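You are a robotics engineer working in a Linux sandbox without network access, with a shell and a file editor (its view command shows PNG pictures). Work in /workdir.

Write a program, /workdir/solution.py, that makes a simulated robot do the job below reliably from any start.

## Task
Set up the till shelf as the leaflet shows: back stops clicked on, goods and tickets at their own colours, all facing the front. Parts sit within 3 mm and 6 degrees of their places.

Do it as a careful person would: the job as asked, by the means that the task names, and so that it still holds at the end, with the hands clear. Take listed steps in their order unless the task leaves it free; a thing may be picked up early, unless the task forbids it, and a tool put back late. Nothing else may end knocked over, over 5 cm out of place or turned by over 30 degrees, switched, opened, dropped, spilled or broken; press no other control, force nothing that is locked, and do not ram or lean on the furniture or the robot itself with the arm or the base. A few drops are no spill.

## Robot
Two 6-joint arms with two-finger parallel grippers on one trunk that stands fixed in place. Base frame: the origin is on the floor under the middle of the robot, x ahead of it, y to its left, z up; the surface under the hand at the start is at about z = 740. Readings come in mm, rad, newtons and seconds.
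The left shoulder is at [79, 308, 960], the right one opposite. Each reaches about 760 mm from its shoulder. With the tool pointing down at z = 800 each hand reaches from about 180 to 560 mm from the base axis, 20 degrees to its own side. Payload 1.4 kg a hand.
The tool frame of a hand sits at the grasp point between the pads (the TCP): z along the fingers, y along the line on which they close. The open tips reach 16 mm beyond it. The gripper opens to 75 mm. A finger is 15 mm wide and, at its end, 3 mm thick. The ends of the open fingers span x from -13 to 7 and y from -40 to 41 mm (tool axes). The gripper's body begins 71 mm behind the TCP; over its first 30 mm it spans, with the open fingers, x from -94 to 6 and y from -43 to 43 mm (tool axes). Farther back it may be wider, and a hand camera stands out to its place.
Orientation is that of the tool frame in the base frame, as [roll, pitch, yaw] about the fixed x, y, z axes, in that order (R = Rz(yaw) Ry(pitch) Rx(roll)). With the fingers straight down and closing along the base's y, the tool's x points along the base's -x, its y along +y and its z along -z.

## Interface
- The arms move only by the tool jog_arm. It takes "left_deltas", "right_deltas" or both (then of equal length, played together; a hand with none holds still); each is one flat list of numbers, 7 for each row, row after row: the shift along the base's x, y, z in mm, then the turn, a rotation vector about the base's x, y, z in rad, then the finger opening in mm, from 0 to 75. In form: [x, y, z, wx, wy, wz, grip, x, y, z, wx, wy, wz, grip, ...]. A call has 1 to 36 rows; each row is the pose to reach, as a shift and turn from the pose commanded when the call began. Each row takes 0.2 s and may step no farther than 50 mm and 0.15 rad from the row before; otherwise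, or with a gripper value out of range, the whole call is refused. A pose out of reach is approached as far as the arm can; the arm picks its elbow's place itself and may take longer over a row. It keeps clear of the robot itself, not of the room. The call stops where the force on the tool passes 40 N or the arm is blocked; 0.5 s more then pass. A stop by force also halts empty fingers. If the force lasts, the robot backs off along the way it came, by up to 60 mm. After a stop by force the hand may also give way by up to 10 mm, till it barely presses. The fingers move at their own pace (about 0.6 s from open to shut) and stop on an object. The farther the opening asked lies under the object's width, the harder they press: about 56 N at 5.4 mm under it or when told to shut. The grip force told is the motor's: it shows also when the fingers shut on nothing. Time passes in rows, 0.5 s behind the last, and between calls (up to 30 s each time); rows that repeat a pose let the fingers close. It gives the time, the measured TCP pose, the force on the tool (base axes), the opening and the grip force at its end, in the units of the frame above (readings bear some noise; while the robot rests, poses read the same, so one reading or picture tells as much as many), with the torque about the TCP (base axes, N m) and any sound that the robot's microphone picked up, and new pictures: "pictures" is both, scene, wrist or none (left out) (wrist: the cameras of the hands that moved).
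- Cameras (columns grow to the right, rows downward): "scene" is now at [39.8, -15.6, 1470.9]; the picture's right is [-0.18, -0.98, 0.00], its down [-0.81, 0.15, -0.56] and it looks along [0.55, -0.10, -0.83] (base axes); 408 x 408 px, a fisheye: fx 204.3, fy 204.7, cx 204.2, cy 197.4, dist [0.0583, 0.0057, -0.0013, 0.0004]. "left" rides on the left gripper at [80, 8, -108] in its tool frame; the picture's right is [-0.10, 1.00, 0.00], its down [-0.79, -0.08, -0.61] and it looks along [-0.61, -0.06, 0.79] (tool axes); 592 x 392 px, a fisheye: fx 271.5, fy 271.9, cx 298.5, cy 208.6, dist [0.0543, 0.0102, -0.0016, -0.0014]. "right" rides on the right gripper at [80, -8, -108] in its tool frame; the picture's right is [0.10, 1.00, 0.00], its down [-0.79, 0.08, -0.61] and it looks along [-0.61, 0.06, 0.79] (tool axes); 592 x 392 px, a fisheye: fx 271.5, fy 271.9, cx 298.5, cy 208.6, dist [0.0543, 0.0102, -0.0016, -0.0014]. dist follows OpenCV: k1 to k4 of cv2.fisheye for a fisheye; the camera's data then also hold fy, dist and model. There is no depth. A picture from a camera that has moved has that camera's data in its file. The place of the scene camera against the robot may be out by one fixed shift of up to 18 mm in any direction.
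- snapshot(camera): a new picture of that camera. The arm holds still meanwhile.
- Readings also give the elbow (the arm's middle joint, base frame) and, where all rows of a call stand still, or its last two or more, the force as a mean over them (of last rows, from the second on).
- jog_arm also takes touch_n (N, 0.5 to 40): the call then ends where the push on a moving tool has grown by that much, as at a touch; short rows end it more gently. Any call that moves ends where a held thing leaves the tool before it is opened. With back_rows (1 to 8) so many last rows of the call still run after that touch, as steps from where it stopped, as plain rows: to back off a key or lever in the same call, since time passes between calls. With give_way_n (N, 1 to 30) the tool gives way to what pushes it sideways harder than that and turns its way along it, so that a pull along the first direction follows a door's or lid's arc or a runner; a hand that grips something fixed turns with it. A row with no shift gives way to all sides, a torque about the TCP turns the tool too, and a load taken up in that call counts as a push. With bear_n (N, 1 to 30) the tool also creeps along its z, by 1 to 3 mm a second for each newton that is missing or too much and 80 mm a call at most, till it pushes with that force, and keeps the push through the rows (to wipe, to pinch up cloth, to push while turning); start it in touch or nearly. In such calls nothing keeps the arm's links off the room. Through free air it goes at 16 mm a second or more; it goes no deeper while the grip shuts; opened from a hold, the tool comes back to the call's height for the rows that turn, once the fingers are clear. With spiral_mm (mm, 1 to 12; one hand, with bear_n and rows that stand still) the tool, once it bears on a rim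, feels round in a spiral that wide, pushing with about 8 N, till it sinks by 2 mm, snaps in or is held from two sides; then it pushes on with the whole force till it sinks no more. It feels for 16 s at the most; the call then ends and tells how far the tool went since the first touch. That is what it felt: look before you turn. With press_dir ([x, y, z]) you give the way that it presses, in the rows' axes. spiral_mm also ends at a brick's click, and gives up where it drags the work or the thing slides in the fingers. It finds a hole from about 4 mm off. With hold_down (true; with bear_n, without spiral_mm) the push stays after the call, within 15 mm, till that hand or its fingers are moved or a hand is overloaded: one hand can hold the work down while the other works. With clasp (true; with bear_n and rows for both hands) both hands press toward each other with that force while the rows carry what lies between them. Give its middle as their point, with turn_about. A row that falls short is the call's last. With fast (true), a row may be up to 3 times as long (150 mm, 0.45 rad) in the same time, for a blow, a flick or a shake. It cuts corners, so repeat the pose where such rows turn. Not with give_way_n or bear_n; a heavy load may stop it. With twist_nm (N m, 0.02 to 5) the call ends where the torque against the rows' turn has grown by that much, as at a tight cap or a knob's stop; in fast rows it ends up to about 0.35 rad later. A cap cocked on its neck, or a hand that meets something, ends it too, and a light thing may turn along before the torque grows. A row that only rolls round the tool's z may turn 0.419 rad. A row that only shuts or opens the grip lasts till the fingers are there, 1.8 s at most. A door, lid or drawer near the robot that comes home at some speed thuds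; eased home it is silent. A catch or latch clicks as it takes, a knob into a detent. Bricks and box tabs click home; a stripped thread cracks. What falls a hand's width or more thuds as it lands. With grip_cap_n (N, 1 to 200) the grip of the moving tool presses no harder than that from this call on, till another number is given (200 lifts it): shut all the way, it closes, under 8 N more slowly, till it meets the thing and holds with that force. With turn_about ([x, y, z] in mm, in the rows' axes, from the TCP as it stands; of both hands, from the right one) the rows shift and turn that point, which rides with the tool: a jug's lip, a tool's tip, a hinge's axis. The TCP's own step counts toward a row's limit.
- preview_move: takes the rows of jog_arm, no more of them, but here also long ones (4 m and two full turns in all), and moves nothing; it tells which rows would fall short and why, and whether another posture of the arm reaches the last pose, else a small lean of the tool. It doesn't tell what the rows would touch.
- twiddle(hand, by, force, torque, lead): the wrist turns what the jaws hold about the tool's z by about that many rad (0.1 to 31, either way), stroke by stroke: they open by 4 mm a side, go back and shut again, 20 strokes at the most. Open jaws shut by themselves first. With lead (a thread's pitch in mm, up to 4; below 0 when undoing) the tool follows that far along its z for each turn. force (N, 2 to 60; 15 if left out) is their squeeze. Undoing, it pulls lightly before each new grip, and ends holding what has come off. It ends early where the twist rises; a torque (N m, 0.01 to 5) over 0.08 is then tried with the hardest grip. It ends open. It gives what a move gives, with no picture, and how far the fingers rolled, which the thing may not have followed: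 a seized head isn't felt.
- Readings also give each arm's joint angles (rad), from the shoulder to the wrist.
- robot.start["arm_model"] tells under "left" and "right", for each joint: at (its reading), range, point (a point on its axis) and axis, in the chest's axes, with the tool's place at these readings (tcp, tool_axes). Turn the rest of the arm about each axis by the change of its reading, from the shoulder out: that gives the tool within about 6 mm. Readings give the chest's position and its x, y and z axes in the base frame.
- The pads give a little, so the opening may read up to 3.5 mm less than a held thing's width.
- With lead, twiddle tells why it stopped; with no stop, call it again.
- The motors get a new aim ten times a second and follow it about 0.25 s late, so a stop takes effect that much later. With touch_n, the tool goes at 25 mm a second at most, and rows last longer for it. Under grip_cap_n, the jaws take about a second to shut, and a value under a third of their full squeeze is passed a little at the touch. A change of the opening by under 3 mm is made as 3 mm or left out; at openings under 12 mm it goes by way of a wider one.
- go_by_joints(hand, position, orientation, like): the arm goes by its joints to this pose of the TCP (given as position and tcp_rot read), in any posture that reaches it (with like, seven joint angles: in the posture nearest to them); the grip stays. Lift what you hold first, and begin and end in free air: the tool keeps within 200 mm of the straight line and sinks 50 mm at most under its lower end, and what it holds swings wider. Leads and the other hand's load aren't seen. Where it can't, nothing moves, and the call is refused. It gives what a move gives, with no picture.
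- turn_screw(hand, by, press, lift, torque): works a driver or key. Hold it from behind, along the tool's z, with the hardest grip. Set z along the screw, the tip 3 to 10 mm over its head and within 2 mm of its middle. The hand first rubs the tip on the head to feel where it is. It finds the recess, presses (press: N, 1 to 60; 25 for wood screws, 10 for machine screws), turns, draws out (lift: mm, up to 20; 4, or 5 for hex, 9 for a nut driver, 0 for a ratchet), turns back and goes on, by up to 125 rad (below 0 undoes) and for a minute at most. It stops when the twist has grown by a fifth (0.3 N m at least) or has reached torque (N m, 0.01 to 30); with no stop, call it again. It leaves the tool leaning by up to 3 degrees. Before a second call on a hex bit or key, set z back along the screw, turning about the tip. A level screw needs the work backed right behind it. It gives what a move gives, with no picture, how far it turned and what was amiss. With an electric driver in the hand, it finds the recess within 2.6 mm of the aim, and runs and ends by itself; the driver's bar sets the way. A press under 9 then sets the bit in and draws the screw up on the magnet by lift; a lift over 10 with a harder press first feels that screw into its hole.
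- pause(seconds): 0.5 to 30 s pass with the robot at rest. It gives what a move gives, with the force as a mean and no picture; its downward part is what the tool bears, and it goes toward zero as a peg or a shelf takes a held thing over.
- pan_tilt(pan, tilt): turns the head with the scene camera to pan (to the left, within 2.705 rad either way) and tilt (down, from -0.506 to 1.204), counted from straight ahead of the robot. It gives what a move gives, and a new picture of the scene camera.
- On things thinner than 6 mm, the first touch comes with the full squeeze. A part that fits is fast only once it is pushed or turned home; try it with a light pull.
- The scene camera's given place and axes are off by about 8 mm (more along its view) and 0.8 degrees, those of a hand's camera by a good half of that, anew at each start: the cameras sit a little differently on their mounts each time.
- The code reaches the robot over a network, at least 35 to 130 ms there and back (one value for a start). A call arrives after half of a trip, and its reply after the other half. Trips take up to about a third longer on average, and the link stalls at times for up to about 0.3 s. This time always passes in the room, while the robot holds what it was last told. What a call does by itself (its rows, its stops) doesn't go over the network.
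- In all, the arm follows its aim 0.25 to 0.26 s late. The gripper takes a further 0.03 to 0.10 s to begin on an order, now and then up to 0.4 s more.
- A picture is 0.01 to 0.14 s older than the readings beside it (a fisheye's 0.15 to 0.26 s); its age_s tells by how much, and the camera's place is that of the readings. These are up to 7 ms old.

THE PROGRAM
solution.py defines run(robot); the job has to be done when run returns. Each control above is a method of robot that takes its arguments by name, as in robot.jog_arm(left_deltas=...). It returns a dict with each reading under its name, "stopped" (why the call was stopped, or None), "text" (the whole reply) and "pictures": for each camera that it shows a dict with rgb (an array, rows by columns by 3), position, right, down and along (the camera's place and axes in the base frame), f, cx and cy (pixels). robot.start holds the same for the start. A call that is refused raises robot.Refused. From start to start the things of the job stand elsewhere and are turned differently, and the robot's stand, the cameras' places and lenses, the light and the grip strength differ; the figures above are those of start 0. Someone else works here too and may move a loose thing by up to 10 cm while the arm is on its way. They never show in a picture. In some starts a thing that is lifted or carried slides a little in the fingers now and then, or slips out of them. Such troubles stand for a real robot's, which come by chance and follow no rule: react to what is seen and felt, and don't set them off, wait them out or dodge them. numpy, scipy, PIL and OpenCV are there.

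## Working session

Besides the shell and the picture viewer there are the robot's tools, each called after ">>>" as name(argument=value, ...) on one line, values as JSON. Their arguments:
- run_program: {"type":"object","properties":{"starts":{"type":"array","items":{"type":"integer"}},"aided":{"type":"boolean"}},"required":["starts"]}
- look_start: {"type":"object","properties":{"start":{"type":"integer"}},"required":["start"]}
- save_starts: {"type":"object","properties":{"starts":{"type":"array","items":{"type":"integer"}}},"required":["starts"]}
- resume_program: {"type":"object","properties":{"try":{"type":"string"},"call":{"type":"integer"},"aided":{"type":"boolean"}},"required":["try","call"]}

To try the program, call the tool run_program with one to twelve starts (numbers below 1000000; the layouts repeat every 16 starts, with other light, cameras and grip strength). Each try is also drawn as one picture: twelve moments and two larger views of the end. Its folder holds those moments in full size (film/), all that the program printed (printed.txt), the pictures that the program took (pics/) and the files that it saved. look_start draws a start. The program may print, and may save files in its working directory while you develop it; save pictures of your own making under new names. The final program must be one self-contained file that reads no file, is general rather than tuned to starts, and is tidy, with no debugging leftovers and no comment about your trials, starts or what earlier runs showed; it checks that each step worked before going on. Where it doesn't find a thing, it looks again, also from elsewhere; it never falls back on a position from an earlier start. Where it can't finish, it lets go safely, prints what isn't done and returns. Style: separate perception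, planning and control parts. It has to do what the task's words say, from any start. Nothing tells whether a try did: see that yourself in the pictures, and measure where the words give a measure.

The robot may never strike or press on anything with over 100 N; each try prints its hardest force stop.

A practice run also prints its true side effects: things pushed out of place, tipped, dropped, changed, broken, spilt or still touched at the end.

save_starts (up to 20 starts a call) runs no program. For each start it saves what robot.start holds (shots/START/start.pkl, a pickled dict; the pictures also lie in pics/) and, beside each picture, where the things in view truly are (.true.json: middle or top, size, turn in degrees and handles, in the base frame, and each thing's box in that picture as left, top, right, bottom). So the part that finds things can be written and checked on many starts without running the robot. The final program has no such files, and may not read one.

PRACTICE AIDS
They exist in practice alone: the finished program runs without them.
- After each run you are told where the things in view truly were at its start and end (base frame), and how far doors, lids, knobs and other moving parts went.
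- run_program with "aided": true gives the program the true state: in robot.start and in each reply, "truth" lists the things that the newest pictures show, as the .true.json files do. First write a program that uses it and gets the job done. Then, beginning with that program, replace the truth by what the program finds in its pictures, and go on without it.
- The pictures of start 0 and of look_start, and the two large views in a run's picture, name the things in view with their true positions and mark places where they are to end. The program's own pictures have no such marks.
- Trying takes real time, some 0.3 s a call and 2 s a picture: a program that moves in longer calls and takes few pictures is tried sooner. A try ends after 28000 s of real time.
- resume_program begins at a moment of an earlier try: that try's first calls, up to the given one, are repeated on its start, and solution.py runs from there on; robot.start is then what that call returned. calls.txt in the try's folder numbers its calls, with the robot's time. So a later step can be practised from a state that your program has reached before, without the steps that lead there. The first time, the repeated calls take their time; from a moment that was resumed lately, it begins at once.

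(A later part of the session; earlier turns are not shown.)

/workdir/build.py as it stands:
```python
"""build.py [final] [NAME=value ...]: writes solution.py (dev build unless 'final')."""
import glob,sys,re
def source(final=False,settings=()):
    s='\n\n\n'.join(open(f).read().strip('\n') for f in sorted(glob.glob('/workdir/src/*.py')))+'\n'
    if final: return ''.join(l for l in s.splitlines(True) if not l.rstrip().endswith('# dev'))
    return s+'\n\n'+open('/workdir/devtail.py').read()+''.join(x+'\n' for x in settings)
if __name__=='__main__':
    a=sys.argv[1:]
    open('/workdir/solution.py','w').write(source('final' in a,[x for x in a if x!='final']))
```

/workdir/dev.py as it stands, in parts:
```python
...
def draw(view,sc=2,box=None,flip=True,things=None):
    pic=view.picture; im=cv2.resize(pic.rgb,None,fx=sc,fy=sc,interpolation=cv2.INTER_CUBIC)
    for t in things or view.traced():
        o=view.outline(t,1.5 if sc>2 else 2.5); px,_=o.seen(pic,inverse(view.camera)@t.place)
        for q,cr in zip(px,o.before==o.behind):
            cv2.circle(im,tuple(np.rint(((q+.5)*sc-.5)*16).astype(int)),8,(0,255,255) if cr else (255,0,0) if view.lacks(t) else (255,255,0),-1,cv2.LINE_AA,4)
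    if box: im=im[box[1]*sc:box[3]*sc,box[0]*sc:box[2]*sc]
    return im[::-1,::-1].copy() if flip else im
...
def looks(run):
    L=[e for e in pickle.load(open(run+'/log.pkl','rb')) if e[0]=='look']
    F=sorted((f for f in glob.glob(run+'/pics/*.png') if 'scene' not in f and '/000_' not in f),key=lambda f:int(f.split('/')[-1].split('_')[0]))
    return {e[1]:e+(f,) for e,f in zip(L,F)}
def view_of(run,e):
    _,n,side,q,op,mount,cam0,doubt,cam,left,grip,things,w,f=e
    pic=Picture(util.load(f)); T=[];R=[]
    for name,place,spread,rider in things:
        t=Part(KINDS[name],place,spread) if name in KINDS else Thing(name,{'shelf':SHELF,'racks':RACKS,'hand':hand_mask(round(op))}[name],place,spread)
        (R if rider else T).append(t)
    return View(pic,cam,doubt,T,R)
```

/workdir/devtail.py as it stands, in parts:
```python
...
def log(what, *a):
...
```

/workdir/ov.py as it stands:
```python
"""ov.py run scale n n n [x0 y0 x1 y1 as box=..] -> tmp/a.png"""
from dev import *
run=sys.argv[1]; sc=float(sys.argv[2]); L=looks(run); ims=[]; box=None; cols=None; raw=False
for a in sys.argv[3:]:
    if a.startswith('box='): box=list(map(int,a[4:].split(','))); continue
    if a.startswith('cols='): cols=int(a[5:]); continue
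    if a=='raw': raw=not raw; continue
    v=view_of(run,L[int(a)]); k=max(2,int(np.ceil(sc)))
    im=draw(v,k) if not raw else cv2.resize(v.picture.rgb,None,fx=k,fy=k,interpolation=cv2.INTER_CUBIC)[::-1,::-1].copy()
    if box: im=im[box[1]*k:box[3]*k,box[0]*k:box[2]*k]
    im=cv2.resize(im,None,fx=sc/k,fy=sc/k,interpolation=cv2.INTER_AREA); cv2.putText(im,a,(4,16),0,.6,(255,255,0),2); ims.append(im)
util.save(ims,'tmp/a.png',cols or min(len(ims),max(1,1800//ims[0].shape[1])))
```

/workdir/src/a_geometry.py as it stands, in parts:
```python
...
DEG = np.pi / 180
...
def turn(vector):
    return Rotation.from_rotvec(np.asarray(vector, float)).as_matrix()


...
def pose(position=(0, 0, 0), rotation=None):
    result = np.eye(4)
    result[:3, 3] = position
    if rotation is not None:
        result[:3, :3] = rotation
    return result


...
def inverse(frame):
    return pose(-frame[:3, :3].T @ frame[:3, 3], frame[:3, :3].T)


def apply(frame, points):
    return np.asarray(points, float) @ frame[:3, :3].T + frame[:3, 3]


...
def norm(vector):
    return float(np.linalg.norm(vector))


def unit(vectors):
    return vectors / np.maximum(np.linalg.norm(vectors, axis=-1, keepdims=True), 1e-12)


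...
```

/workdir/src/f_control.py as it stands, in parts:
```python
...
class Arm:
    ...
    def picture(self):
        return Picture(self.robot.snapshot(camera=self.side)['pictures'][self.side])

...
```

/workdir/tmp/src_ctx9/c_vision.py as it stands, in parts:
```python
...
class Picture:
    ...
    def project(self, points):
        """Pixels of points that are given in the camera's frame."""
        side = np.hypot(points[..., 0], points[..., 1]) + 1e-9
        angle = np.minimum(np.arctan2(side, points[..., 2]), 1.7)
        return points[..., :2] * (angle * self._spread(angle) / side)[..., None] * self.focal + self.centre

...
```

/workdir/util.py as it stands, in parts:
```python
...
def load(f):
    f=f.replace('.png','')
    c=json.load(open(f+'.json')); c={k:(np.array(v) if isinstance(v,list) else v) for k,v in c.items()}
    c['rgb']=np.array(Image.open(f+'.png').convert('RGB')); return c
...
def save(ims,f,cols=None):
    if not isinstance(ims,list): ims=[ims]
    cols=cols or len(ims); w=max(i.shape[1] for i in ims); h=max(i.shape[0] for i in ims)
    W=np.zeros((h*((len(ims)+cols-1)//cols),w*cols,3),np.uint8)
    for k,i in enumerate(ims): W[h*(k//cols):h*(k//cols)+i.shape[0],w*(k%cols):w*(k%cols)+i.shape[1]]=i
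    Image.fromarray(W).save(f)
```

```bash
cd /workdir && python ov.py runs/033_start101 1.3 cols=2 11 16 31 65
```

```text
(no output)
```

View /workdir/tmp/a.png

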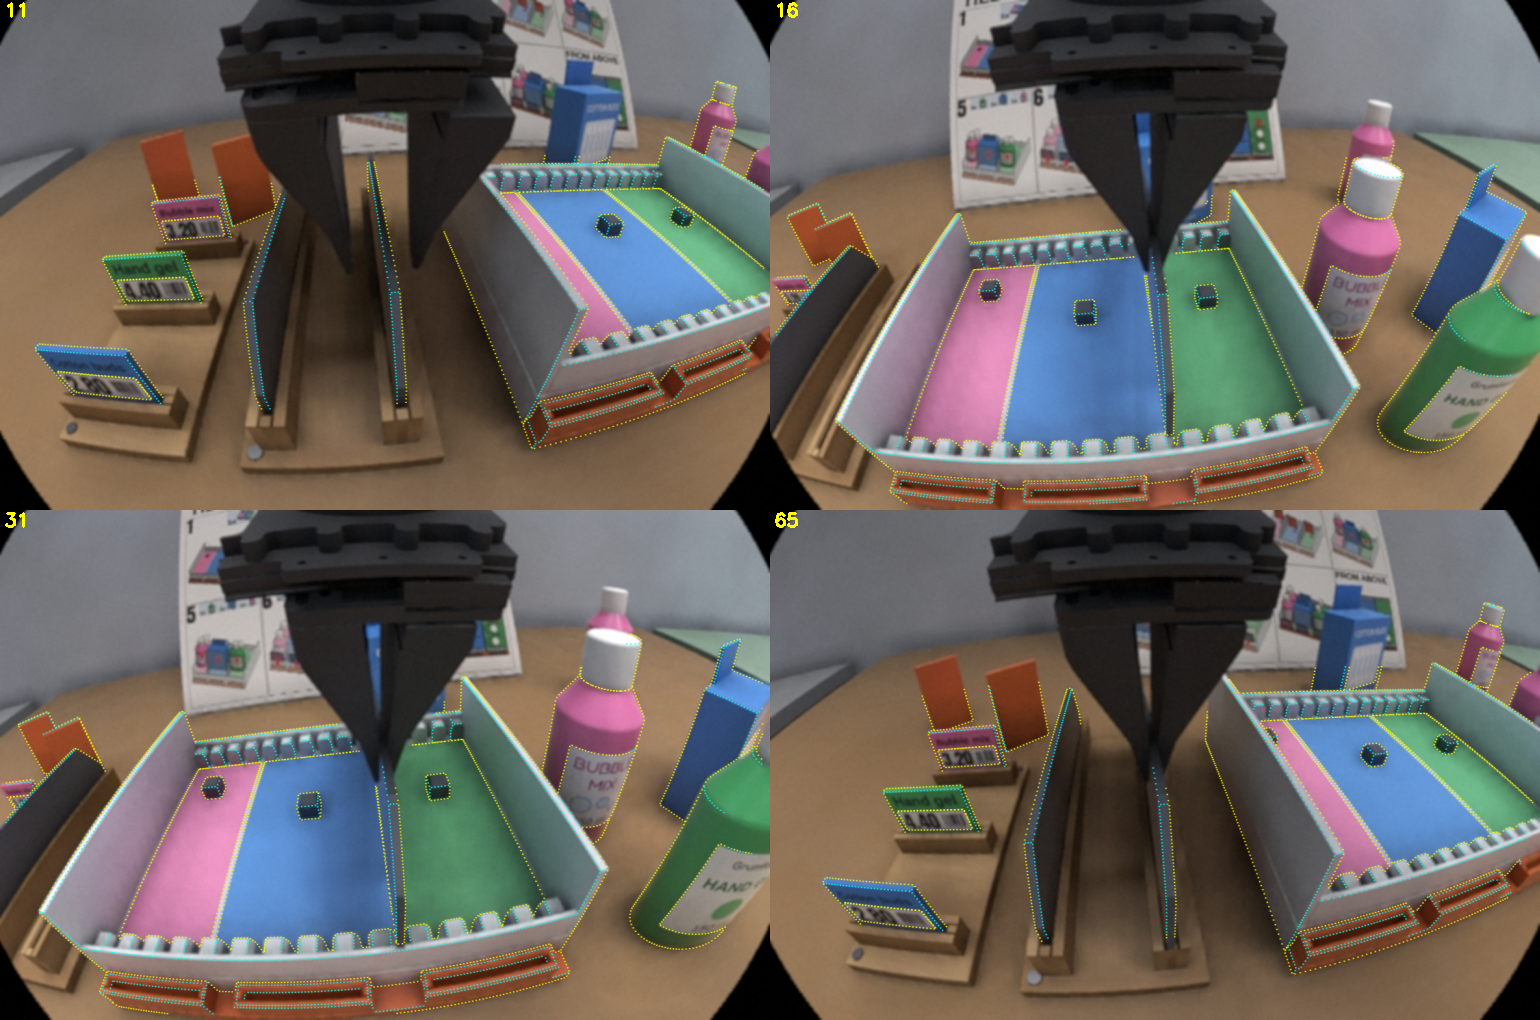

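```bash
cd /workdir && cat ov.py | head -30; python - <<'E'
import sys; sys.path.insert(0,'/workdir')
from dev import *
import glob
def crop(run,n):
    L=looks(run); v=view_of(run,L[n]); sc=4
    im=draw(v,sc,things=[t for t in v.things if t.name=='divider'])
    raw=cv2.resize(v.picture.rgb,None,fx=sc,fy=sc,interpolation=cv2.INTER_CUBIC)[::-1,::-1]
    raw=np.clip(255*(raw/255.)**0.6,0,255).astype(np.uint8)
    a=np.hstack([raw[170*sc:360*sc,275*sc:330*sc],im[170*sc:360*sc,275*sc:330*sc]]).copy()
    cv2.putText(a,run[-3:]+' %d'%n,(3,20),0,.7,(255,255,0),2)
    return a
ims=[crop('runs/033_start101',n) for n in (31,41,82)]
g=[int(l.split()[0]) for l in open('runs/032_start95/log.txt') if 'OFF seated right divider' in l][0]
ims.append(crop('runs/032_start95',g))
util.save(ims,'tmp/a.png',4)
E
```

```text
"""ov.py run scale n n n [x0 y0 x1 y1 as box=..] -> tmp/a.png"""
from dev import *
run=sys.argv[1]; sc=float(sys.argv[2]); L=looks(run); ims=[]; box=None; cols=None; raw=False
for a in sys.argv[3:]:
    if a.startswith('box='): box=list(map(int,a[4:].split(','))); continue
    if a.startswith('cols='): cols=int(a[5:]); continue
    if a=='raw': raw=not raw; continue
    v=view_of(run,L[int(a)]); k=max(2,int(np.ceil(sc)))
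    im=draw(v,k) if not raw else cv2.resize(v.picture.rgb,None,fx=k,fy=k,interpolation=cv2.INTER_CUBIC)[::-1,::-1].copy()
    if box: im=im[box[1]*k:box[3]*k,box[0]*k:box[2]*k]
    im=cv2.resize(im,None,fx=sc/k,fy=sc/k,interpolation=cv2.INTER_AREA); cv2.putText(im,a,(4,16),0,.6,(255,255,0),2); ims.append(im)
util.save(ims,'tmp/a.png',cols or min(len(ims),max(1,1800//ims[0].shape[1])))
```

View /workdir/tmp/a.png

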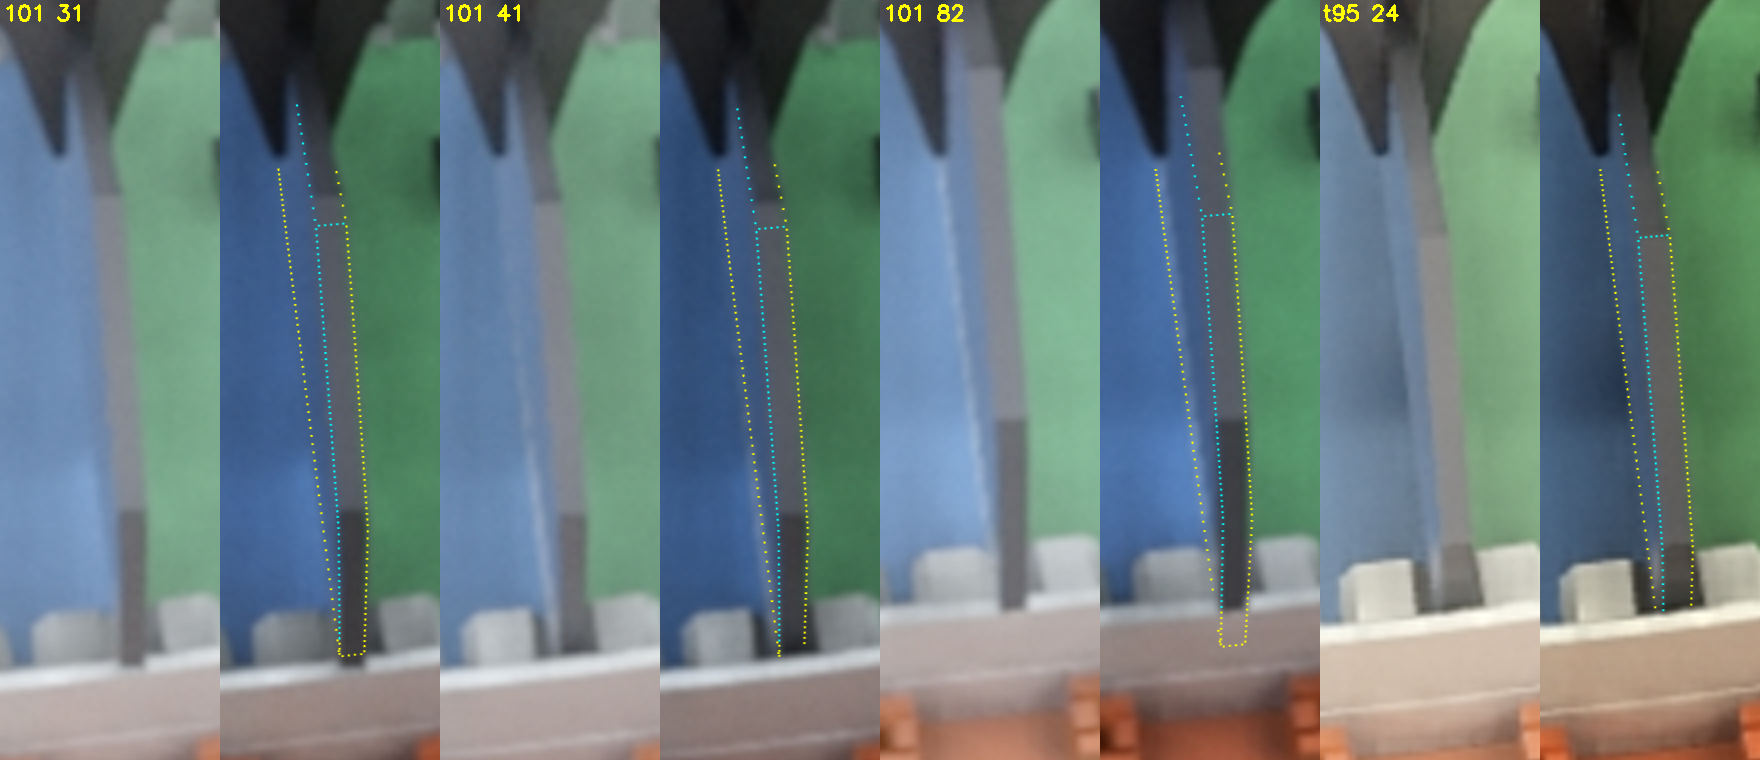

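```bash
cd /workdir && cat src/c_vision.py; sed -n 60,178p src/a_geometry.py
```

```text
# ======================================================================================
# Perception: pictures, outlines and pose fitting
# ======================================================================================

# Each colour is a line in the plane (log R/G, log B/G), from dull to rich, and a range of
# log brightness against the desk's. Slate takes on the tint of its surroundings and overlaps the
# others. So does pale, which stands for white in any light and goes by the lack of hue alone.
HUES = {
    WHITE: ((-0.04, 0.0), (0.03, 0.02), (-0.45, 3.0)),
    DARK: ((-0.05, 0.06), (0.03, -0.02), (-4.0, -0.6)),
    PINK: ((0.33, 0.16), (0.85, 0.40), (-1.2, 3.0)),
    BLUE: ((-0.33, 0.27), (-1.10, 0.70), (-1.3, 3.0)),
    GREEN: ((-0.40, -0.27), (-0.95, -0.70), (-1.3, 3.0)),
    ORANGE: ((0.50, -0.38), (1.15, -0.75), (-1.3, 3.0)),
    WOOD: ((0.17, -0.27), (0.29, -0.45), (-1.2, 3.0)),
    SLATE: ((0.05, -0.04), (-0.28, 0.28), (-4.0, -0.1)),
}
DESK_HUE = np.array([0.21, -0.33])


class Picture:
    """A fisheye picture with, for each pixel, the chance that it shows each colour."""

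    def __init__(self, data):
        self.rgb = np.asarray(data['rgb'], np.uint8)
        self.focal = np.array([data['f'], data.get('fy', data['f'])], float)
        self.centre = np.array([data['cx'], data['cy']], float)
        self.bend = np.asarray(data.get('dist', np.zeros(4)), float)
        u, _, v = np.linalg.svd(np.c_[data['right'], data['down'], data['along']])
        self.reported = pose(data['position'], u @ v)
        self.size = np.array(self.rgb.shape[1::-1])
        self.smooth = cv2.GaussianBlur(self.rgb.astype(np.float32), (0, 0), 0.7)
        self._classify()

    def _classify(self):
        logs = np.log(self.smooth + 6)
        light = logs.mean(2)
        hue = np.dstack([logs[..., 0] - logs[..., 1], logs[..., 2] - logs[..., 1]])
        desk = (np.abs(hue - DESK_HUE).max(2) < 0.13) & (light > 4.1)
        self.level = 4.8
        if desk.sum() > 1500:
            hue -= np.clip(0.7 * (np.median(hue[desk], 0) - DESK_HUE), -0.07, 0.07).astype(np.float32)
            self.level = float(np.percentile(light[desk], 65))
        light -= self.level
        costs = []
        for colour in range(len(HUES)):
            dull, rich, (darkest, lightest) = (np.array(v, np.float32) for v in HUES[colour])
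            line, red, blue = rich - dull, hue[..., 0] - dull[0], hue[..., 1] - dull[1]
            along = np.clip((red * line[0] + blue * line[1]) / (line @ line), 0, 1)
            costs.append(((red - along * line[0]) ** 2 + (blue - along * line[1]) ** 2) / 0.09 ** 2
                         + (np.maximum(darkest - light, 0) + np.maximum(light - lightest, 0)) ** 2 / 0.12 ** 2)
        costs = np.array(costs)
        weights = np.exp(-0.5 * np.clip(costs - costs[:SLATE].min(0), 0, 40))
        pale = 1 / (1 + np.sum(hue ** 2, 2) ** 2 / 0.3 ** 4)
        self.chance = np.concatenate([weights[:SLATE] / weights[:SLATE].sum(0), [weights[SLATE], pale]])

    def _spread(self, angle):
        square = angle * angle
        return 1 + square * (self.bend[0] + square * (self.bend[1] + square * (self.bend[2] + square * self.bend[3])))

    def project(self, points):
        """Pixels of points that are given in the camera's frame."""
        side = np.hypot(points[..., 0], points[..., 1]) + 1e-9
        angle = np.minimum(np.arctan2(side, points[..., 2]), 1.7)
        return points[..., :2] * (angle * self._spread(angle) / side)[..., None] * self.focal + self.centre

    def rays(self, pixels):
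        flat = (np.asarray(pixels, float) - self.centre) / self.focal
        side = np.linalg.norm(flat, axis=-1) + 1e-12
        angle = side
        for _ in range(7):
            angle = side / self._spread(angle)
        return np.concatenate([flat * (np.sin(angle) / side)[..., None], np.cos(angle)[..., None]], -1)

    def shows(self, pixels, margin=3):
        return (np.all((pixels > margin) & (pixels < self.size - 1 - margin), -1)
                & (np.linalg.norm((pixels - self.centre) / self.focal, axis=-1) < 1.10))

    def chance_at(self, pixels, colours):
        columns, rows = np.moveaxis(np.clip(np.rint(pixels).astype(int), 0, self.size - 1), -1, 0)
        return self.chance[colours, rows, columns]


def cast(things, camera, rays):
    """For rays in the camera's frame: the depth, and the thing, solid and colour that each meets."""
    depth, colour = np.full(len(rays), np.inf), np.full(len(rays), UNKNOWN)
    owner, solid = np.full(len(rays), -1), np.full(len(rays), -1)
    for i, (model, place) in enumerate(things):
        view = inverse(place) @ camera
        new_depth, new_solid = model.cast(view[:3, 3], rays @ view[:3, :3].T)
        nearer = new_depth < depth
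        depth[nearer], owner[nearer], solid[nearer] = new_depth[nearer], i, new_solid[nearer]
        colour[nearer] = model.colours[new_solid[nearer]]
    return depth, owner, solid, colour


class Outline:
    """Points on the visible edges of one of the things, with the colours to both their sides."""

    def __init__(self, picture, camera, things, index, spacing=3.5):
        model, place = things[index]
        view = inverse(camera) @ place
        facing = (model.normals @ inverse(view)[:3, 3] + model.offsets > 0)[model.edges[:, 2:4]]
        edges = model.edges[(facing.sum(1) == 1) | (facing.all(1) & model.sharp)]
        ends = model.points[edges[:, :2]]
        ends_seen = picture.project(apply(view, ends))
        lengths = np.minimum(np.linalg.norm(ends_seen[:, 0] - ends_seen[:, 1], axis=1), 400)
        counts = np.diff(np.rint(np.r_[0, np.cumsum(lengths)] / spacing)).astype(int)
        which = np.repeat(np.arange(len(edges)), counts)
        share = (np.arange(len(which)) - np.repeat(np.cumsum(counts) - counts, counts) + 0.5) / counts[which]
        self.edge, self.share, self.crowd = edges[which], share, counts[which]
        self.tangent = unit(ends[which, 1] - ends[which, 0])
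        self.points = ends[which, 0] + share[:, None] * (ends[which, 1] - ends[which, 0])
        self.keep(picture.shows(picture.project(apply(view, self.points)), 4))

        pixels, normals = self.seen(picture, view)
        probes = pixels + normals * np.array([-1.8, -0.4, 0.4, 1.8])[:, None, None]
        depth, owner, solid, colour = (v.reshape(4, -1) for v in
                                       cast(things, camera, picture.rays(probes.reshape(-1, 2))))
        own = (owner[1:3] == index) & (solid[1:3] == self.edge[:, 4])
        unhidden = np.all(own | (depth[1:3] > np.linalg.norm(apply(view, self.points), axis=1) - 4), 0)
        self.before, self.behind = colour[1], colour[2]
        flush = (self.before == self.behind) & ~own.all(0)
        alike = np.isin(colour[1:3], (WHITE, SLATE, PALE)).all(0) & (colour[1:3] == PALE).any(0)
        self.behind = np.where(alike, self.before, self.behind)
        self.clean = (colour[0] == colour[1]) & (colour[2] == colour[3])
        self.keep(own.any(0) & unhidden & ~flush & (colour != MASKED).all(0))

    def keep(self, chosen):
        for name, values in vars(self).items():
            setattr(self, name, values[chosen])

    def seen(self, picture, view):
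        pixels = picture.project(apply(view, self.points))
        along = unit(picture.project(apply(view, self.points + 0.3 * self.tangent)) - pixels)
        return pixels, along[:, ::-1] * [1, -1]

    def agreement(self, picture, pixels, normals, gap=2.0):
        """How well the colours to both sides of the pixels fit, from -1 to 1."""
        score = 0
        for mine, other, side in ((self.before, self.behind, -1), (self.behind, self.before, 1)):
            colours = np.maximum(mine, 0)
            contrast = (picture.chance_at(pixels + side * gap * normals, colours)
                        - picture.chance_at(pixels - side * gap * normals, colours))
            score = score + contrast * np.where(mine < 0, 0, np.where(other < 0, 1, 0.5))
        return score

    def match(self, picture, view, reach):
        """The normals, the pixels where the picture has these edges, and the trust in each."""
        pixels, normals = self.seen(picture, view)
        steps = np.arange(-reach - 1.5, reach + 1.51, 0.5)
        line = pixels + steps[:, None, None] * normals
        along = normals[:, ::-1] * [1, -1]
        tones = sum(cv2.remap(picture.smooth, (line + side * along).astype(np.float32), None, cv2.INTER_LINEAR,
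                              borderMode=cv2.BORDER_REPLICATE) for side in (-1, 0, 1)) / 3
        slope = np.linalg.norm(tones[4:] - tones[:-4], axis=2) / np.exp(picture.level)
        steps, line = steps[3:-3], line[3:-3]
        lower, middle, upper = slope[:-2], slope[1:-1], slope[2:]
        crease = self.before == self.behind
        fitting = np.where(crease, 0.3 * (reach <= 2.5), np.maximum(self.agreement(picture, line, normals), 0))
        trust = fitting * np.clip((middle - 0.04) / 0.12, 0, 1) * ((middle >= lower) & (middle > upper))
        best = np.argmax(trust * np.exp(-0.5 * (steps[:, None] / reach) ** 2) * (0.5 + np.minimum(middle, 0.5)), 0)
        at = (best, np.arange(len(best)))
        fine = 0.25 * (upper[at] - lower[at]) / np.maximum(2 * middle[at] - upper[at] - lower[at], 1e-6)
        found = pixels + (steps[best] + np.clip(fine, -0.25, 0.25))[:, None] * normals
        return normals, found, trust[at] * np.where(self.clean, 1, 0.5)


def pixel_rates(picture, points, normals):
    """How far a pixel moves along its normal for each mm that its point moves, in camera axes."""
    pixels = picture.project(points)
    return pixels, np.stack([np.sum((picture.project(points + 0.05 * axis) - pixels) * normals, 1) / 0.05
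                             for axis in np.eye(3)], 1)
def difference(frame, reference):
    """The twist that nudges the reference onto the frame."""
    return np.r_[frame[:3, 3] - reference[:3, 3], turn_vector(frame[:3, :3] @ reference[:3, :3].T)]


def distance_between(frame, reference):
    """The way from one pose to another in mm, where a turn counts as its arc at 300 mm."""
    twist = difference(frame, reference)
    return max(norm(twist[:3]), 300 * norm(twist[3:]))


def yaw_of(frame):
    return np.arctan2(frame[1, 0] - frame[0, 1], frame[0, 0] + frame[1, 1])


def lean_of(frame):
    return np.arccos(np.clip(frame[2, 2], -1, 1))


def lies(frame):
    return lean_of(frame) > 15 * DEG


def norm(vector):
    return float(np.linalg.norm(vector))


def unit(vectors):
    return vectors / np.maximum(np.linalg.norm(vectors, axis=-1, keepdims=True), 1e-12)


class Solid:
    """A convex solid of one colour. Its outline is used for fitting if it is traced."""

    def __init__(self, points, colour, traced=True):
        self.points, self.colour, self.traced = np.asarray(points, float), colour, traced
        hull = ConvexHull(self.points)
        scaled = hull.equations * [1, 1, 1, 0.02]
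        face = np.argmax(np.abs(scaled[:, None] - scaled[None]).max(2) < 1e-4, 1)
        firsts, face = np.unique(face, return_inverse=True)
        self.normals, self.offsets = hull.equations[firsts, :3], hull.equations[firsts, 3]
        self.edges = np.array([(*np.delete(hull.simplices[i], k), face[i], face[j])
                               for i, row in enumerate(hull.neighbors) for k, j in enumerate(row)
                               if face[i] < face[j]])
        self.low, self.high = self.points.min(0), self.points.max(0)


class Model:
    """A rigid thing made of convex solids."""

    def __init__(self, solids):
        self.solids = solids
        self.low = np.array([s.low for s in solids])
        self.high = np.array([s.high for s in solids])
        self.colours = np.array([s.colour for s in solids])
        self.points = np.vstack([s.points for s in solids])
        self.normals = np.vstack([s.normals for s in solids])
        self.offsets = np.concatenate([s.offsets for s in solids])
        first_point = np.cumsum([0] + [len(s.points) for s in solids])
        self.first_face = np.cumsum([0] + [len(s.offsets) for s in solids])
        self.edges = np.vstack([np.c_[s.edges[:, :2] + first_point[i], s.edges[:, 2:] + self.first_face[i],
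                                      np.full(len(s.edges), i)] for i, s in enumerate(solids)])
        self.edges = self.edges[np.array([s.traced for s in solids])[self.edges[:, 4]]]
        self.sharp = np.sum(self.normals[self.edges[:, 2]] * self.normals[self.edges[:, 3]], 1) < np.cos(35 * DEG)
        self.centre = (self.low.min(0) + self.high.max(0)) / 2
        self.radius = np.linalg.norm(self.points - self.centre, axis=1).max()

    def cast(self, origin, rays):
        """For each ray from the origin: how far it runs, and the solid that it meets."""
        depth, solid = np.full(len(rays), np.inf), np.full(len(rays), -1)
        to_centre = self.centre - origin
        near = np.flatnonzero(to_centre @ to_centre - np.maximum(rays @ to_centre, 0) ** 2 < self.radius ** 2)
        if not len(near):
            return depth, solid
        slope = (1 / np.where(np.abs(rays[near]) < 1e-9, 1e-9, rays[near])).astype(np.float32).T[:, None, :]
        a = (self.low - 0.01 - origin).astype(np.float32).T[:, :, None] * slope
        b = (self.high + 0.01 - origin).astype(np.float32).T[:, :, None] * slope
        boxed = np.maximum(np.minimum(a, b).max(0), 0) < np.maximum(a, b).min(0)
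        for i in np.flatnonzero(boxed.any(1)):
            chosen, body = near[boxed[i]], self.solids[i]
            rate = rays[chosen] @ body.normals.T
            reach = -(body.normals @ origin + body.offsets) / np.where(np.abs(rate) < 1e-12, 1e-12, rate)
            entry = np.where(rate < 0, reach, -np.inf).max(1)
            hit = (entry > 0) & (entry < np.where(rate >= 0, reach, np.inf).min(1)) & (entry < depth[chosen])
            depth[chosen[hit]], solid[chosen[hit]] = entry[hit], i
        return depth, solid

    def distance(self, points):
        """How far each point is from the model; below zero inside it."""
        outside = np.maximum(np.maximum(self.low[:, None] - points, points - self.high[:, None]), 0)
        by_planes = np.maximum.reduceat(points @ self.normals.T + self.offsets, self.first_face[:-1], axis=1).T
        by_boxes = np.linalg.norm(outside, axis=2)
        return np.where(by_planes > 0, np.maximum(by_planes, by_boxes), by_planes).min(0)


def skin(model, spacing=7.0):
    """Points along all edges of a model, as balls without a radius."""
    points = np.vstack([np.linspace(a, b, int(norm(b - a) / spacing) + 2)
                        for solid in model.solids for a, b in solid.points[solid.edges[:, :2]]])
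    points = points[np.unique(np.rint(1.5 * points / spacing), axis=0, return_index=True)[1]]
    return np.c_[points, np.zeros(len(points))]


def grid(*axes):
    return np.stack(np.meshgrid(*axes, indexing='ij'), -1).reshape(-1, len(axes))


def block(x, y, z):
    return list(itertools.product(x, y, z))


def ring(half_x, half_y, z, count=28):
    angles = np.arange(count) * 2 * np.pi / count
    return list(np.c_[half_x * np.cos(angles), half_y * np.sin(angles), np.full(count, z)])


def front_arc(half_x, half_y, half_angle, heights, count=11):
    angles = np.linspace(-half_angle, half_angle, count)
    return [(-half_x * np.cos(a), half_y * np.sin(a), z) for z in heights for a in angles]
```

```bash
cd /workdir && cat dev.py | head -50; cat > tmp/t24.py <<'E'
"""rim profile of a held divider: residual of creases A,B and end C in px"""
import sys; sys.path.insert(0,'/workdir')
from dev import *
def profile(v,p):
    to=inverse(v.camera)@p.place; out=[]
    for pt in ((-65.3,55),(-83,28.5),(-83,0)):
        px=v.picture.project(apply(to,np.array([[pt[0],y,pt[1]] for y in (-.6,0,.6)])))
        t=unit(px[2]-px[0]); n=np.array([t[1],-t[0]]); n*=np.sign(n[1])
        s=np.arange(-14,14.01,.25); line=(px[None]+s[:,None,None]*n).astype(np.float32)
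        tone=np.log(cv2.remap(v.picture.smooth,line,None,cv2.INTER_LINEAR).mean(1)+6)
        g=np.linalg.norm(tone[8:]-tone[:-8],axis=1); s=s[4:-4]
        k=np.argmax(g*np.exp(-.5*(s/12)**2)); out.append((s[k],g[k],np.sign((tone[8:]-tone[:-8])[k].sum())))
    return out
if __name__=='__main__':
  for run in sys.argv[1:]:
    L=looks(run); txt={}
    for l in open(run+'/log.txt'):
        if ' OFF ' in l and 'divider' in l or 'OFF' in l and 'rack' in l: txt[int(l.split()[0])]=' '.join(l.split()[3:4])+' '+' '.join(l.split()[4:])[-38:]
    print(run)
    for n in sorted(L):
        if n>60: break
        if not any(nm=='divider' and r for nm,_,_,r in L[n][11]): continue
        v=view_of(run,L[n]); p=[t for t in v.riders if t.name=='divider'][0]
        print('  ',n,' '.join('%5.1f/%+.2f'%(a,g*sg) for a,g,sg in profile(v,p)),txt.get(n,''))
E
python tmp/t24.py runs/033_start101 runs/033_start106 runs/032_start95 runs/033_start97 runs/033_start109
```

```text
import os; os.environ.setdefault('OMP_NUM_THREADS','1'); os.environ.setdefault('OPENBLAS_NUM_THREADS','1')
import sys,pickle,json,time,glob; sys.path.insert(0,'/workdir')
import build,util
exec(compile(build.source(),'SRC','exec'))
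np.set_printoptions(precision=1,suppress=True,linewidth=170,floatmode="fixed")
def draw(view,sc=2,box=None,flip=True,things=None):
    pic=view.picture; im=cv2.resize(pic.rgb,None,fx=sc,fy=sc,interpolation=cv2.INTER_CUBIC)
    for t in things or view.traced():
        o=view.outline(t,1.5 if sc>2 else 2.5); px,_=o.seen(pic,inverse(view.camera)@t.place)
        for q,cr in zip(px,o.before==o.behind):
            cv2.circle(im,tuple(np.rint(((q+.5)*sc-.5)*16).astype(int)),8,(0,255,255) if cr else (255,0,0) if view.lacks(t) else (255,255,0),-1,cv2.LINE_AA,4)
    if box: im=im[box[1]*sc:box[3]*sc,box[0]*sc:box[2]*sc]
    return im[::-1,::-1].copy() if flip else im
KINDS={k.name:k for k in [DIVIDER_KIND,STOP_KIND,*GOODS_KINDS.values(),*TICKET_KINDS.values()]}
def looks(run):
    L=[e for e in pickle.load(open(run+'/log.pkl','rb')) if e[0]=='look']
    F=sorted((f for f in glob.glob(run+'/pics/*.png') if 'scene' not in f and '/000_' not in f),key=lambda f:int(f.split('/')[-1].split('_')[0]))
    return {e[1]:e+(f,) for e,f in zip(L,F)}
def view_of(run,e):
    _,n,side,q,op,mount,cam0,doubt,cam,left,grip,things,w,f=e
    pic=Picture(util.load(f)); T=[];R=[]
    for name,place,spread,rider in things:
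        t=Part(KINDS[name],place,spread) if name in KINDS else Thing(name,{'shelf':SHELF,'racks':RACKS,'hand':hand_mask(round(op))}[name],place,spread)
        (R if rider else T).append(t)
    return View(pic,cam,doubt,T,R)
runs/033_start101
   16   0.0/-0.23   0.5/+0.34  -1.0/-0.68 
   18   0.2/-0.20   0.0/+0.34  -2.2/-0.49 lined ider [ 3.4 -0.3 25.4] [-0.2 -0.7 -0.2]
   20   0.2/-0.22   0.5/+0.36  -1.8/-0.91 seen ivider [-0.8 0.2 15.6] [-0.1 1.3 -0.1]
   22   0.2/-0.25   0.2/+0.38  -1.8/-0.96 seen ivider [-0.7 0.2 15.3] [-0.1 1.4 -0.1]
   24   0.2/-0.24   0.2/+0.36  -1.8/-0.99 seen ivider [-0.6 0.2 15.2] [-0.0 1.5 -0.1]
   26   0.2/-0.27   0.2/+0.36  -8.0/-0.75 lined vider [ 1.4 -0.0 21.2] [-0.1 0.7 -0.1]
   28   2.2/-0.27   1.2/+0.37  -2.5/-0.79 seen ivider [-1.1 0.2 14.7] [-0.0 1.2 -0.1]
   31   7.0/-0.26   4.8/+0.37  -2.8/-0.88 seated ivider [ 1.4 0.0 12.9] [ 2.5 0.2 -0.2]
   34   7.2/-0.19   6.2/+0.39  -0.5/-0.64 
   36   7.8/-0.24   6.5/+0.40  -0.5/-0.62 lined vider [ 3.6 -0.7 25.4] [ 0.1 0.5 -0.1]
   38   6.5/-0.18   5.0/+0.39  -0.8/-0.91 seen divider [-0.7 -0.1 13.0] [0.3 1.9 0.0]
   41   6.5/-0.35   4.5/+0.34   0.8/-1.52 seated ivider [ 4.0 -0.3 9.5] [ 2.5 -1.1 0.2]
   44   6.2/-0.31   5.2/+0.37  -0.5/-0.67 
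   46   5.2/-0.33   3.8/+0.37  -3.0/-0.47 
   49   5.8/-0.32   3.8/+0.38  -3.0/-0.48 lined ivider [ 3.2 -0.1 24.3] [-0.2 0.0 0.1]
   51   5.8/-0.33   3.2/+0.36  -2.5/-0.80 seen  divider [-1.3 0.1 13.1] [0.0 1.6 0.1]
   54   7.5/-0.30   4.8/+0.40  -2.8/-0.89 seated vider [ 1.7 -0.1 12.8] [ 2.6 0.1 -0.1]
   57   8.8/-0.15   6.2/+0.33 -11.2/-1.21 
runs/033_start106
   18   5.2/-0.23   4.8/+0.46   0.0/-0.78 
   22   5.2/-0.24   4.8/+0.44 -11.2/-1.05 lined divider [ 2.3 0.3 22.2] [-0.1 0.2 0.0]
   24   5.8/-0.28   3.5/+0.41  -2.5/-1.49 seen divider [ 2.3 0.1 12.6] [-0.1 0.0 0.1]
   27   5.5/-0.27   3.5/+0.42   0.8/-1.82 seated ivider [ 2.8 -0.1 8.8] [ 2.3 -0.5 0.2]
   30   4.8/-0.27   4.5/+0.43  -0.5/-0.69 
   33   4.8/-0.26   3.8/+0.42 -11.8/-1.05 
   36   4.8/-0.28   3.8/+0.41  -9.0/-1.05 lined divider [ 1.3 -0.3 21.8] [0.5 0.6 0.1]
   38   5.8/-0.29   3.5/+0.44  -2.5/-0.85 seen  divider [-2.2 0.0 12.9] [0.7 1.7 0.1]
   41   7.8/-0.21   5.0/+0.47  -3.5/-0.89 seated vider [-0.5 -0.2 12.9] [ 2.4 0.7 -0.1]
   44   7.5/-0.16   5.0/+0.49  -8.5/-1.05 
   47   8.0/-0.18   6.2/+0.48  -1.0/-0.68 lined vider [ 2.5 -0.8 25.0] [ 0.1 0.6 -0.1]
   49   7.2/-0.23   4.0/+0.44  -3.0/-0.87 seen vider [-0.9 -0.1 13.0] [ 0.5 1.3 -0.0]
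   52   8.8/-0.20   5.0/+0.47  -3.2/-1.16 seated ivider [ 1.7 0.1 12.8] [ 2.2 0.4 -0.1]
   55  11.0/-0.06   7.0/+0.41 -13.0/-0.68 
   58  12.0/-0.08   7.2/+0.45 -11.8/-2.15 
   60  11.2/-0.07   5.0/+0.43  -4.2/+1.39 lined rack [ 3.4 0.4 26.3] [-0.3 -0.8 -0.0]
runs/032_start95
   17   0.2/-0.15   0.8/+0.40   0.5/-1.03 
   19   0.2/-0.17   0.8/+0.38  -8.5/-0.87 lined ivider [ 1.5 -0.6 21.8] [-0.8 0.6 0.2]
   21   0.2/-0.16   1.5/+0.37   4.0/-1.49 seen divider [-0.7 -0.4 8.9] [-0.7 2.1 0.3]
   24  -0.2/-0.18   1.5/+0.30  10.8/+0.41 seated  divider [-0.4 0.3 -0.4] [2.4 0.4 0.2]
   36   1.2/-0.07   0.2/+0.34   0.2/-1.18 
   38   1.8/-0.08   0.5/+0.34   0.5/-1.00 lined vider [ 2.9 -0.1 23.8] [-0.4 0.0 -0.2]
   40   2.0/-0.07   0.5/+0.39   4.2/-1.59 seen ivider [ 0.3 -0.1 8.7] [-0.5 1.3 -0.2]
   43   2.0/-0.05   0.5/+0.30  13.0/-0.91 seated divider [ 0.4 -0.5 0.4] [-2.0 0.1 0.1]
runs/033_start97
   19   0.0/-0.39   1.0/+0.22  -5.5/-0.76 
   21  -0.2/-0.39   0.8/+0.24   0.8/-0.51 
   24   0.0/-0.38   1.2/+0.26   1.2/-0.32 lined divider [ 1.9 1.3 22.7] [-0.7 0.1 0.2]
   26   0.0/-0.37   1.5/+0.21   5.0/-1.39 seen vider [-0.6 -0.1 11.9] [-1.2 1.3 -0.0]
   29  -0.2/-0.31   1.5/+0.26  -8.8/+0.22 seated ivider [-0.4 0.4 0.2] [ 2.1 -0.0 -0.1]
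   40   5.5/-0.31   2.0/+0.19   0.8/-0.57 
   46   5.2/-0.29   0.5/+0.23   0.5/-0.51 
   48   4.0/-0.32   0.2/+0.24   0.5/-0.44 lined ivider [ 1.3 1.3 23.3] [-0.6 0.5 -0.1]
   50   6.5/-0.33   3.8/+0.18  13.0/-0.17 seen divider [-0.8 -0.3 9.4] [-1.2 0.6 0.0]
   53   6.8/-0.38   2.5/+0.16 -10.8/+0.29 seated ivider [-0.1 -0.4 0.0] [-2.5 0.5 -0.1]
runs/033_start109
   15   0.0/-0.46   2.2/+0.45   0.5/-0.69 
   19   0.0/-0.51   2.2/+0.45   0.2/-0.63 
   21   0.0/-0.51   2.0/+0.43   0.0/-0.38 lined vider [ 1.2 -0.8 22.7] [-1.1 0.9 -0.2]
   23   0.0/-0.47   3.2/+0.44   4.8/-1.97 seen ivider [-0.8 0.3 11.7] [-0.6 2.0 -0.2]
   26   0.0/-0.58   3.2/+0.46  -9.5/-0.32 seated ht divider [0.3 0.1 0.1] [2.1 0.2 0.1]
   39   0.2/-0.24   1.0/+0.39   0.2/-1.00 
   41   0.2/-0.21   1.0/+0.35  -9.8/-1.00 lined ivider [ 0.9 -0.8 22.7] [-0.4 0.3 0.4]
   43   0.0/-0.20   1.8/+0.35   4.2/-1.90 seen vider [-0.1 -1.1 10.1] [-0.4 1.2 -0.2]
   46   0.2/-0.22   1.5/+0.34  -8.5/+0.38 seated ivider [-0.7 -0.3 -0.2] [-2.1 0.3 0.1]
```

```bash
cd /workdir && cat > tmp/t25.py <<'E'
import sys; sys.path.insert(0,'/workdir'); sys.path.insert(0,'/workdir/tmp')
from dev import *
from t24 import profile
rows=[]; data=[]
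for run in sorted(glob.glob('runs/02[6-9]_*')+glob.glob('runs/03[0-3]_*')):
    try: L=looks(run)
    except Exception as e: continue
    txt={}
    for l in open(run+'/log.txt'):
        w=l.split()
        if len(w)>5 and w[2]=='OFF' and ('divider' in l or 'rack' in l) and w[3]!='plunged': txt[int(w[0])]=(w[3],[float(x) for x in re.findall(r'-?\d+\.\d+',l.split('[',1)[1])[:6]])
    seq=[];prev=-9
    for n in sorted(L):
        if n>140: break
        if not any(nm=='divider' and r for nm,_,_,r in L[n][11]): prev=-9; continue
        v=view_of(run,L[n]); p=[t for t in v.riders if t.name=='divider'][0]
        if prev<0: seq=[]; data.append((run,seq))
        prev=n; seq.append((n,txt.get(n,('',None)),profile(v,p)))
pickle.dump(data,open('tmp/rim.pkl','wb'))
to=inverse(v.camera)@p.place; print('camera in divider frame',inverse(to)[:3,3])
pts=np.array([(-65.3,0,55),(-83,0,28.5),(-83,0,0)]); f=lambda P: v.picture.project(apply(to@P,pts))[:,1]
H=pose((-22,0,41)); print('px per mm x',f(pose((1,0,0)))-f(pose()),'z',f(pose((0,0,1)))-f(pose()),'deg',f(H@pose(rotation=turn((0,DEG,0)))@inverse(H))-f(pose()))
print(len(data),'holds; plunges per hold',np.bincount([sum(e[1][0]=='seen' for e in s) for _,s in data]))
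F=np.array([[x[0] for x in s[0][2]] for _,s in data]); print('first look A,B,C pct',np.percentile(F,[5,25,50,75,95],axis=0).T)
G=np.array([[x[1]*x[2] for x in s[0][2]] for _,s in data]); print('strength',np.percentile(100*G,[0,5,25,50,75,95,100],axis=0).T)
E
python tmp/t25.py
```

```text
camera in divider frame [-161.4   -7.7   68.2]
px per mm x [0.4 1.4 1.8] z [2.8 2.8 2.1] deg [2.2 2.7 1.0]
72 holds; plunges per hold [ 0 67  1  0  1  0  2  1]
first look A,B,C pct [[-2.2 -0.2  0.0  0.2  6.7]
 [-0.5  0.5  1.2  1.6  2.1]
 [-4.4  0.0  0.2  0.5  1.0]]
strength [[ -75.8  -64.7  -49.4  -33.5  -20.1   -8.0   -2.4]
 [  -6.0   22.0   34.0   40.2   46.7   54.2   59.8]
 [-137.5 -129.2 -104.6  -91.6  -76.3  -61.0  -36.2]]
```

```bash
cd /workdir && python - <<'E'
import sys; sys.path.insert(0,'/workdir')
from dev import *
np.set_printoptions(precision=2)
for run,n in (('runs/033_start109',15),('runs/032_start95',17),('runs/033_start106',18)):
    L=looks(run); v=view_of(run,L[n]); p=[t for t in v.riders if t.name=='divider'][0]
    to=inverse(v.camera)@p.place; print('camera in divider frame',inverse(to)[:3,3])
    pts=np.array([(-65.3,0,55),(-83,0,28.5),(-83,0,0)]); f=lambda P: v.picture.project(apply(to@P,pts))[:,1]
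    H=pose((-22,0,41)); print(f(pose()),'px per mm x',f(pose((1,0,0)))-f(pose()),'z',f(pose((0,0,1)))-f(pose()),'deg',f(H@pose(rotation=turn((0,DEG,0)))@inverse(H))-f(pose()))
data=pickle.load(open('tmp/rim.pkl','rb'))
for run,s in data:
    a=s[0][2]; last=s[-1]
    if abs(a[0][0])>1.5 or abs(last[2][0][0])>1.5: print(run[5:],s[0][0],' '.join('%5.1f/%+.2f'%(x[0],x[1]*x[2]) for x in a),'| last',' '.join('%5.1f'%x[0] for x in last[2][:2]),last[1])
E
```

```text
camera in divider frame [-145.17    3.61   75.57]
[203.13  95.00  28.20] px per mm x [0.80 2.12 2.27] z [3.19 2.87 1.91] deg [2.60 2.62 0.42]
camera in divider frame [-140.42    7.63  125.40]
[162.52  84.64  54.49] px per mm x [1.78 2.11 1.87] z [1.95 1.29 0.88] deg [ 1.91  0.93 -0.39]
camera in divider frame [-132.18    6.14  111.65]
[164.63  72.53  38.17] px per mm x [1.97 2.48 2.15] z [2.39 1.51 0.97] deg [ 2.29  1.09 -0.49]
027_start17 16  -2.5/-0.46  -1.5/+0.51  -3.5/-1.08 | last  -2.8  -1.8 ('seated', [0.8, 0.0, 0.7, 1.8, -0.1, -0.0])
027_start17 38   5.0/-0.55   1.8/+0.45   0.2/-1.14 | last   4.8   2.2 ('seated', [-0.1, -0.5, -0.4, -2.4, 0.3, -0.3])
027_start35 16   1.5/-0.59   0.8/+0.37   0.0/-0.93 | last   3.2   3.2 ('seated', [-0.1, 0.2, 0.4, 2.1, 0.1, -0.1])
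028_start67 19   4.8/-0.49   1.5/+0.36   0.2/-0.99 | last   4.5   0.8 ('seated', [0.0, 0.1, 0.6, 2.1, 0.9, 0.1])
029_start72 44   7.2/-0.20   1.2/+0.40   0.2/-1.01 | last   7.8   2.8 ('seated', [-0.6, -0.3, -0.8, -2.1, 0.1, 0.0])
029_start77 15  -3.0/-0.55  -0.2/+0.52   0.2/-0.96 | last   0.2   3.0 ('seated', [0.2, -0.2, -0.1, 2.0, 0.1, -0.1])
031_start2 48   7.5/-0.16   0.5/+0.35   0.2/-0.89 | last   8.0   1.0 ('seated', [-0.4, -0.4, -0.1, -1.9, 0.1, 0.0])
032_start82 16  -2.5/-0.37   0.2/+0.41   0.0/-0.78 | last   0.0   3.0 ('seated', [0.2, 0.1, 0.7, 2.1, 0.4, 0.1])
032_start82 34   9.0/-0.14   1.0/+0.43   0.2/-1.29 | last   0.0   1.5 ('seated', [-0.3, -0.2, 0.1, -2.1, 0.0, -0.0])
032_start95 36   1.2/-0.07   0.2/+0.34   0.2/-1.18 | last   2.0   0.5 ('seated', [0.4, -0.5, 0.4, -2.0, 0.1, 0.1])
033_start101 16   0.0/-0.23   0.5/+0.34  -1.0/-0.68 | last   7.8   4.8 ('seated', [-1.7, -0.1, 13.7, -0.3, 0.9, 0.2])
033_start101 77  -2.0/-0.02  -8.0/-0.05   8.5/-0.91 | last   5.0  -5.0 ('', None)
033_start106 18   5.2/-0.23   4.8/+0.46   0.0/-0.78 | last  10.8   6.2 ('seated', [-0.8, -0.1, 13.9, -0.4, 0.4, 0.2])
033_start106 78  -7.2/-0.03  -9.5/-0.06   9.8/-1.03 | last   2.2 -10.5 ('', None)
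033_start107 40   8.2/-0.12  -0.2/+0.35   0.0/-0.90 | last   7.2  -0.5 ('seated', [0.4, -0.2, -0.1, -2.4, 0.1, -0.0])
033_start110 34   6.2/-0.28   2.0/+0.40   0.2/-1.04 | last   6.5   1.5 ('seated', [0.4, -0.5, 0.3, -2.5, 0.5, -0.3])
033_start97 40   5.5/-0.31   2.0/+0.19   0.8/-0.57 | last   6.8   2.5 ('seated', [-0.1, -0.4, 0.0, -2.5, 0.5, -0.1])
```

```bash
cd /workdir && cat > tmp/t26.py <<'E'
import sys; sys.path.insert(0,'/workdir')
from dev import *
def crop(run,n,fix=None):
    L=looks(run); v=view_of(run,L[n]); sc=3
    p=[t for t in v.riders if t.name=='divider'][0]
    if fix: fix(v,p)
    im=draw(v,sc,things=[p])
    raw=cv2.resize(v.picture.rgb,None,fx=sc,fy=sc,interpolation=cv2.INTER_CUBIC)[::-1,::-1]
    raw=np.clip(255*(raw/255.)**0.6,0,255).astype(np.uint8)
    x=591-int(v.picture.project(apply(inverse(v.camera)@p.place,np.array([-83,0,28.])))[0])
    a=np.hstack([raw[140*sc:392*sc,(x-22)*sc:(x+18)*sc],im[140*sc:392*sc,(x-22)*sc:(x+18)*sc]]).copy()
    cv2.putText(a,run[-3:]+' %d'%n,(3,20),0,.7,(255,255,0),2)
    return a
if __name__=='__main__':
    util.save([crop('runs/'+a.split(':')[0].replace('/','_start'),int(a.split(':')[1])) for a in sys.argv[1:]],'tmp/a.png',7)
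E
python tmp/t26.py 033/110:34 033/107:40 029/72:44 027/17:38 033/106:18 033/109:15
```

```text
(no output)
```

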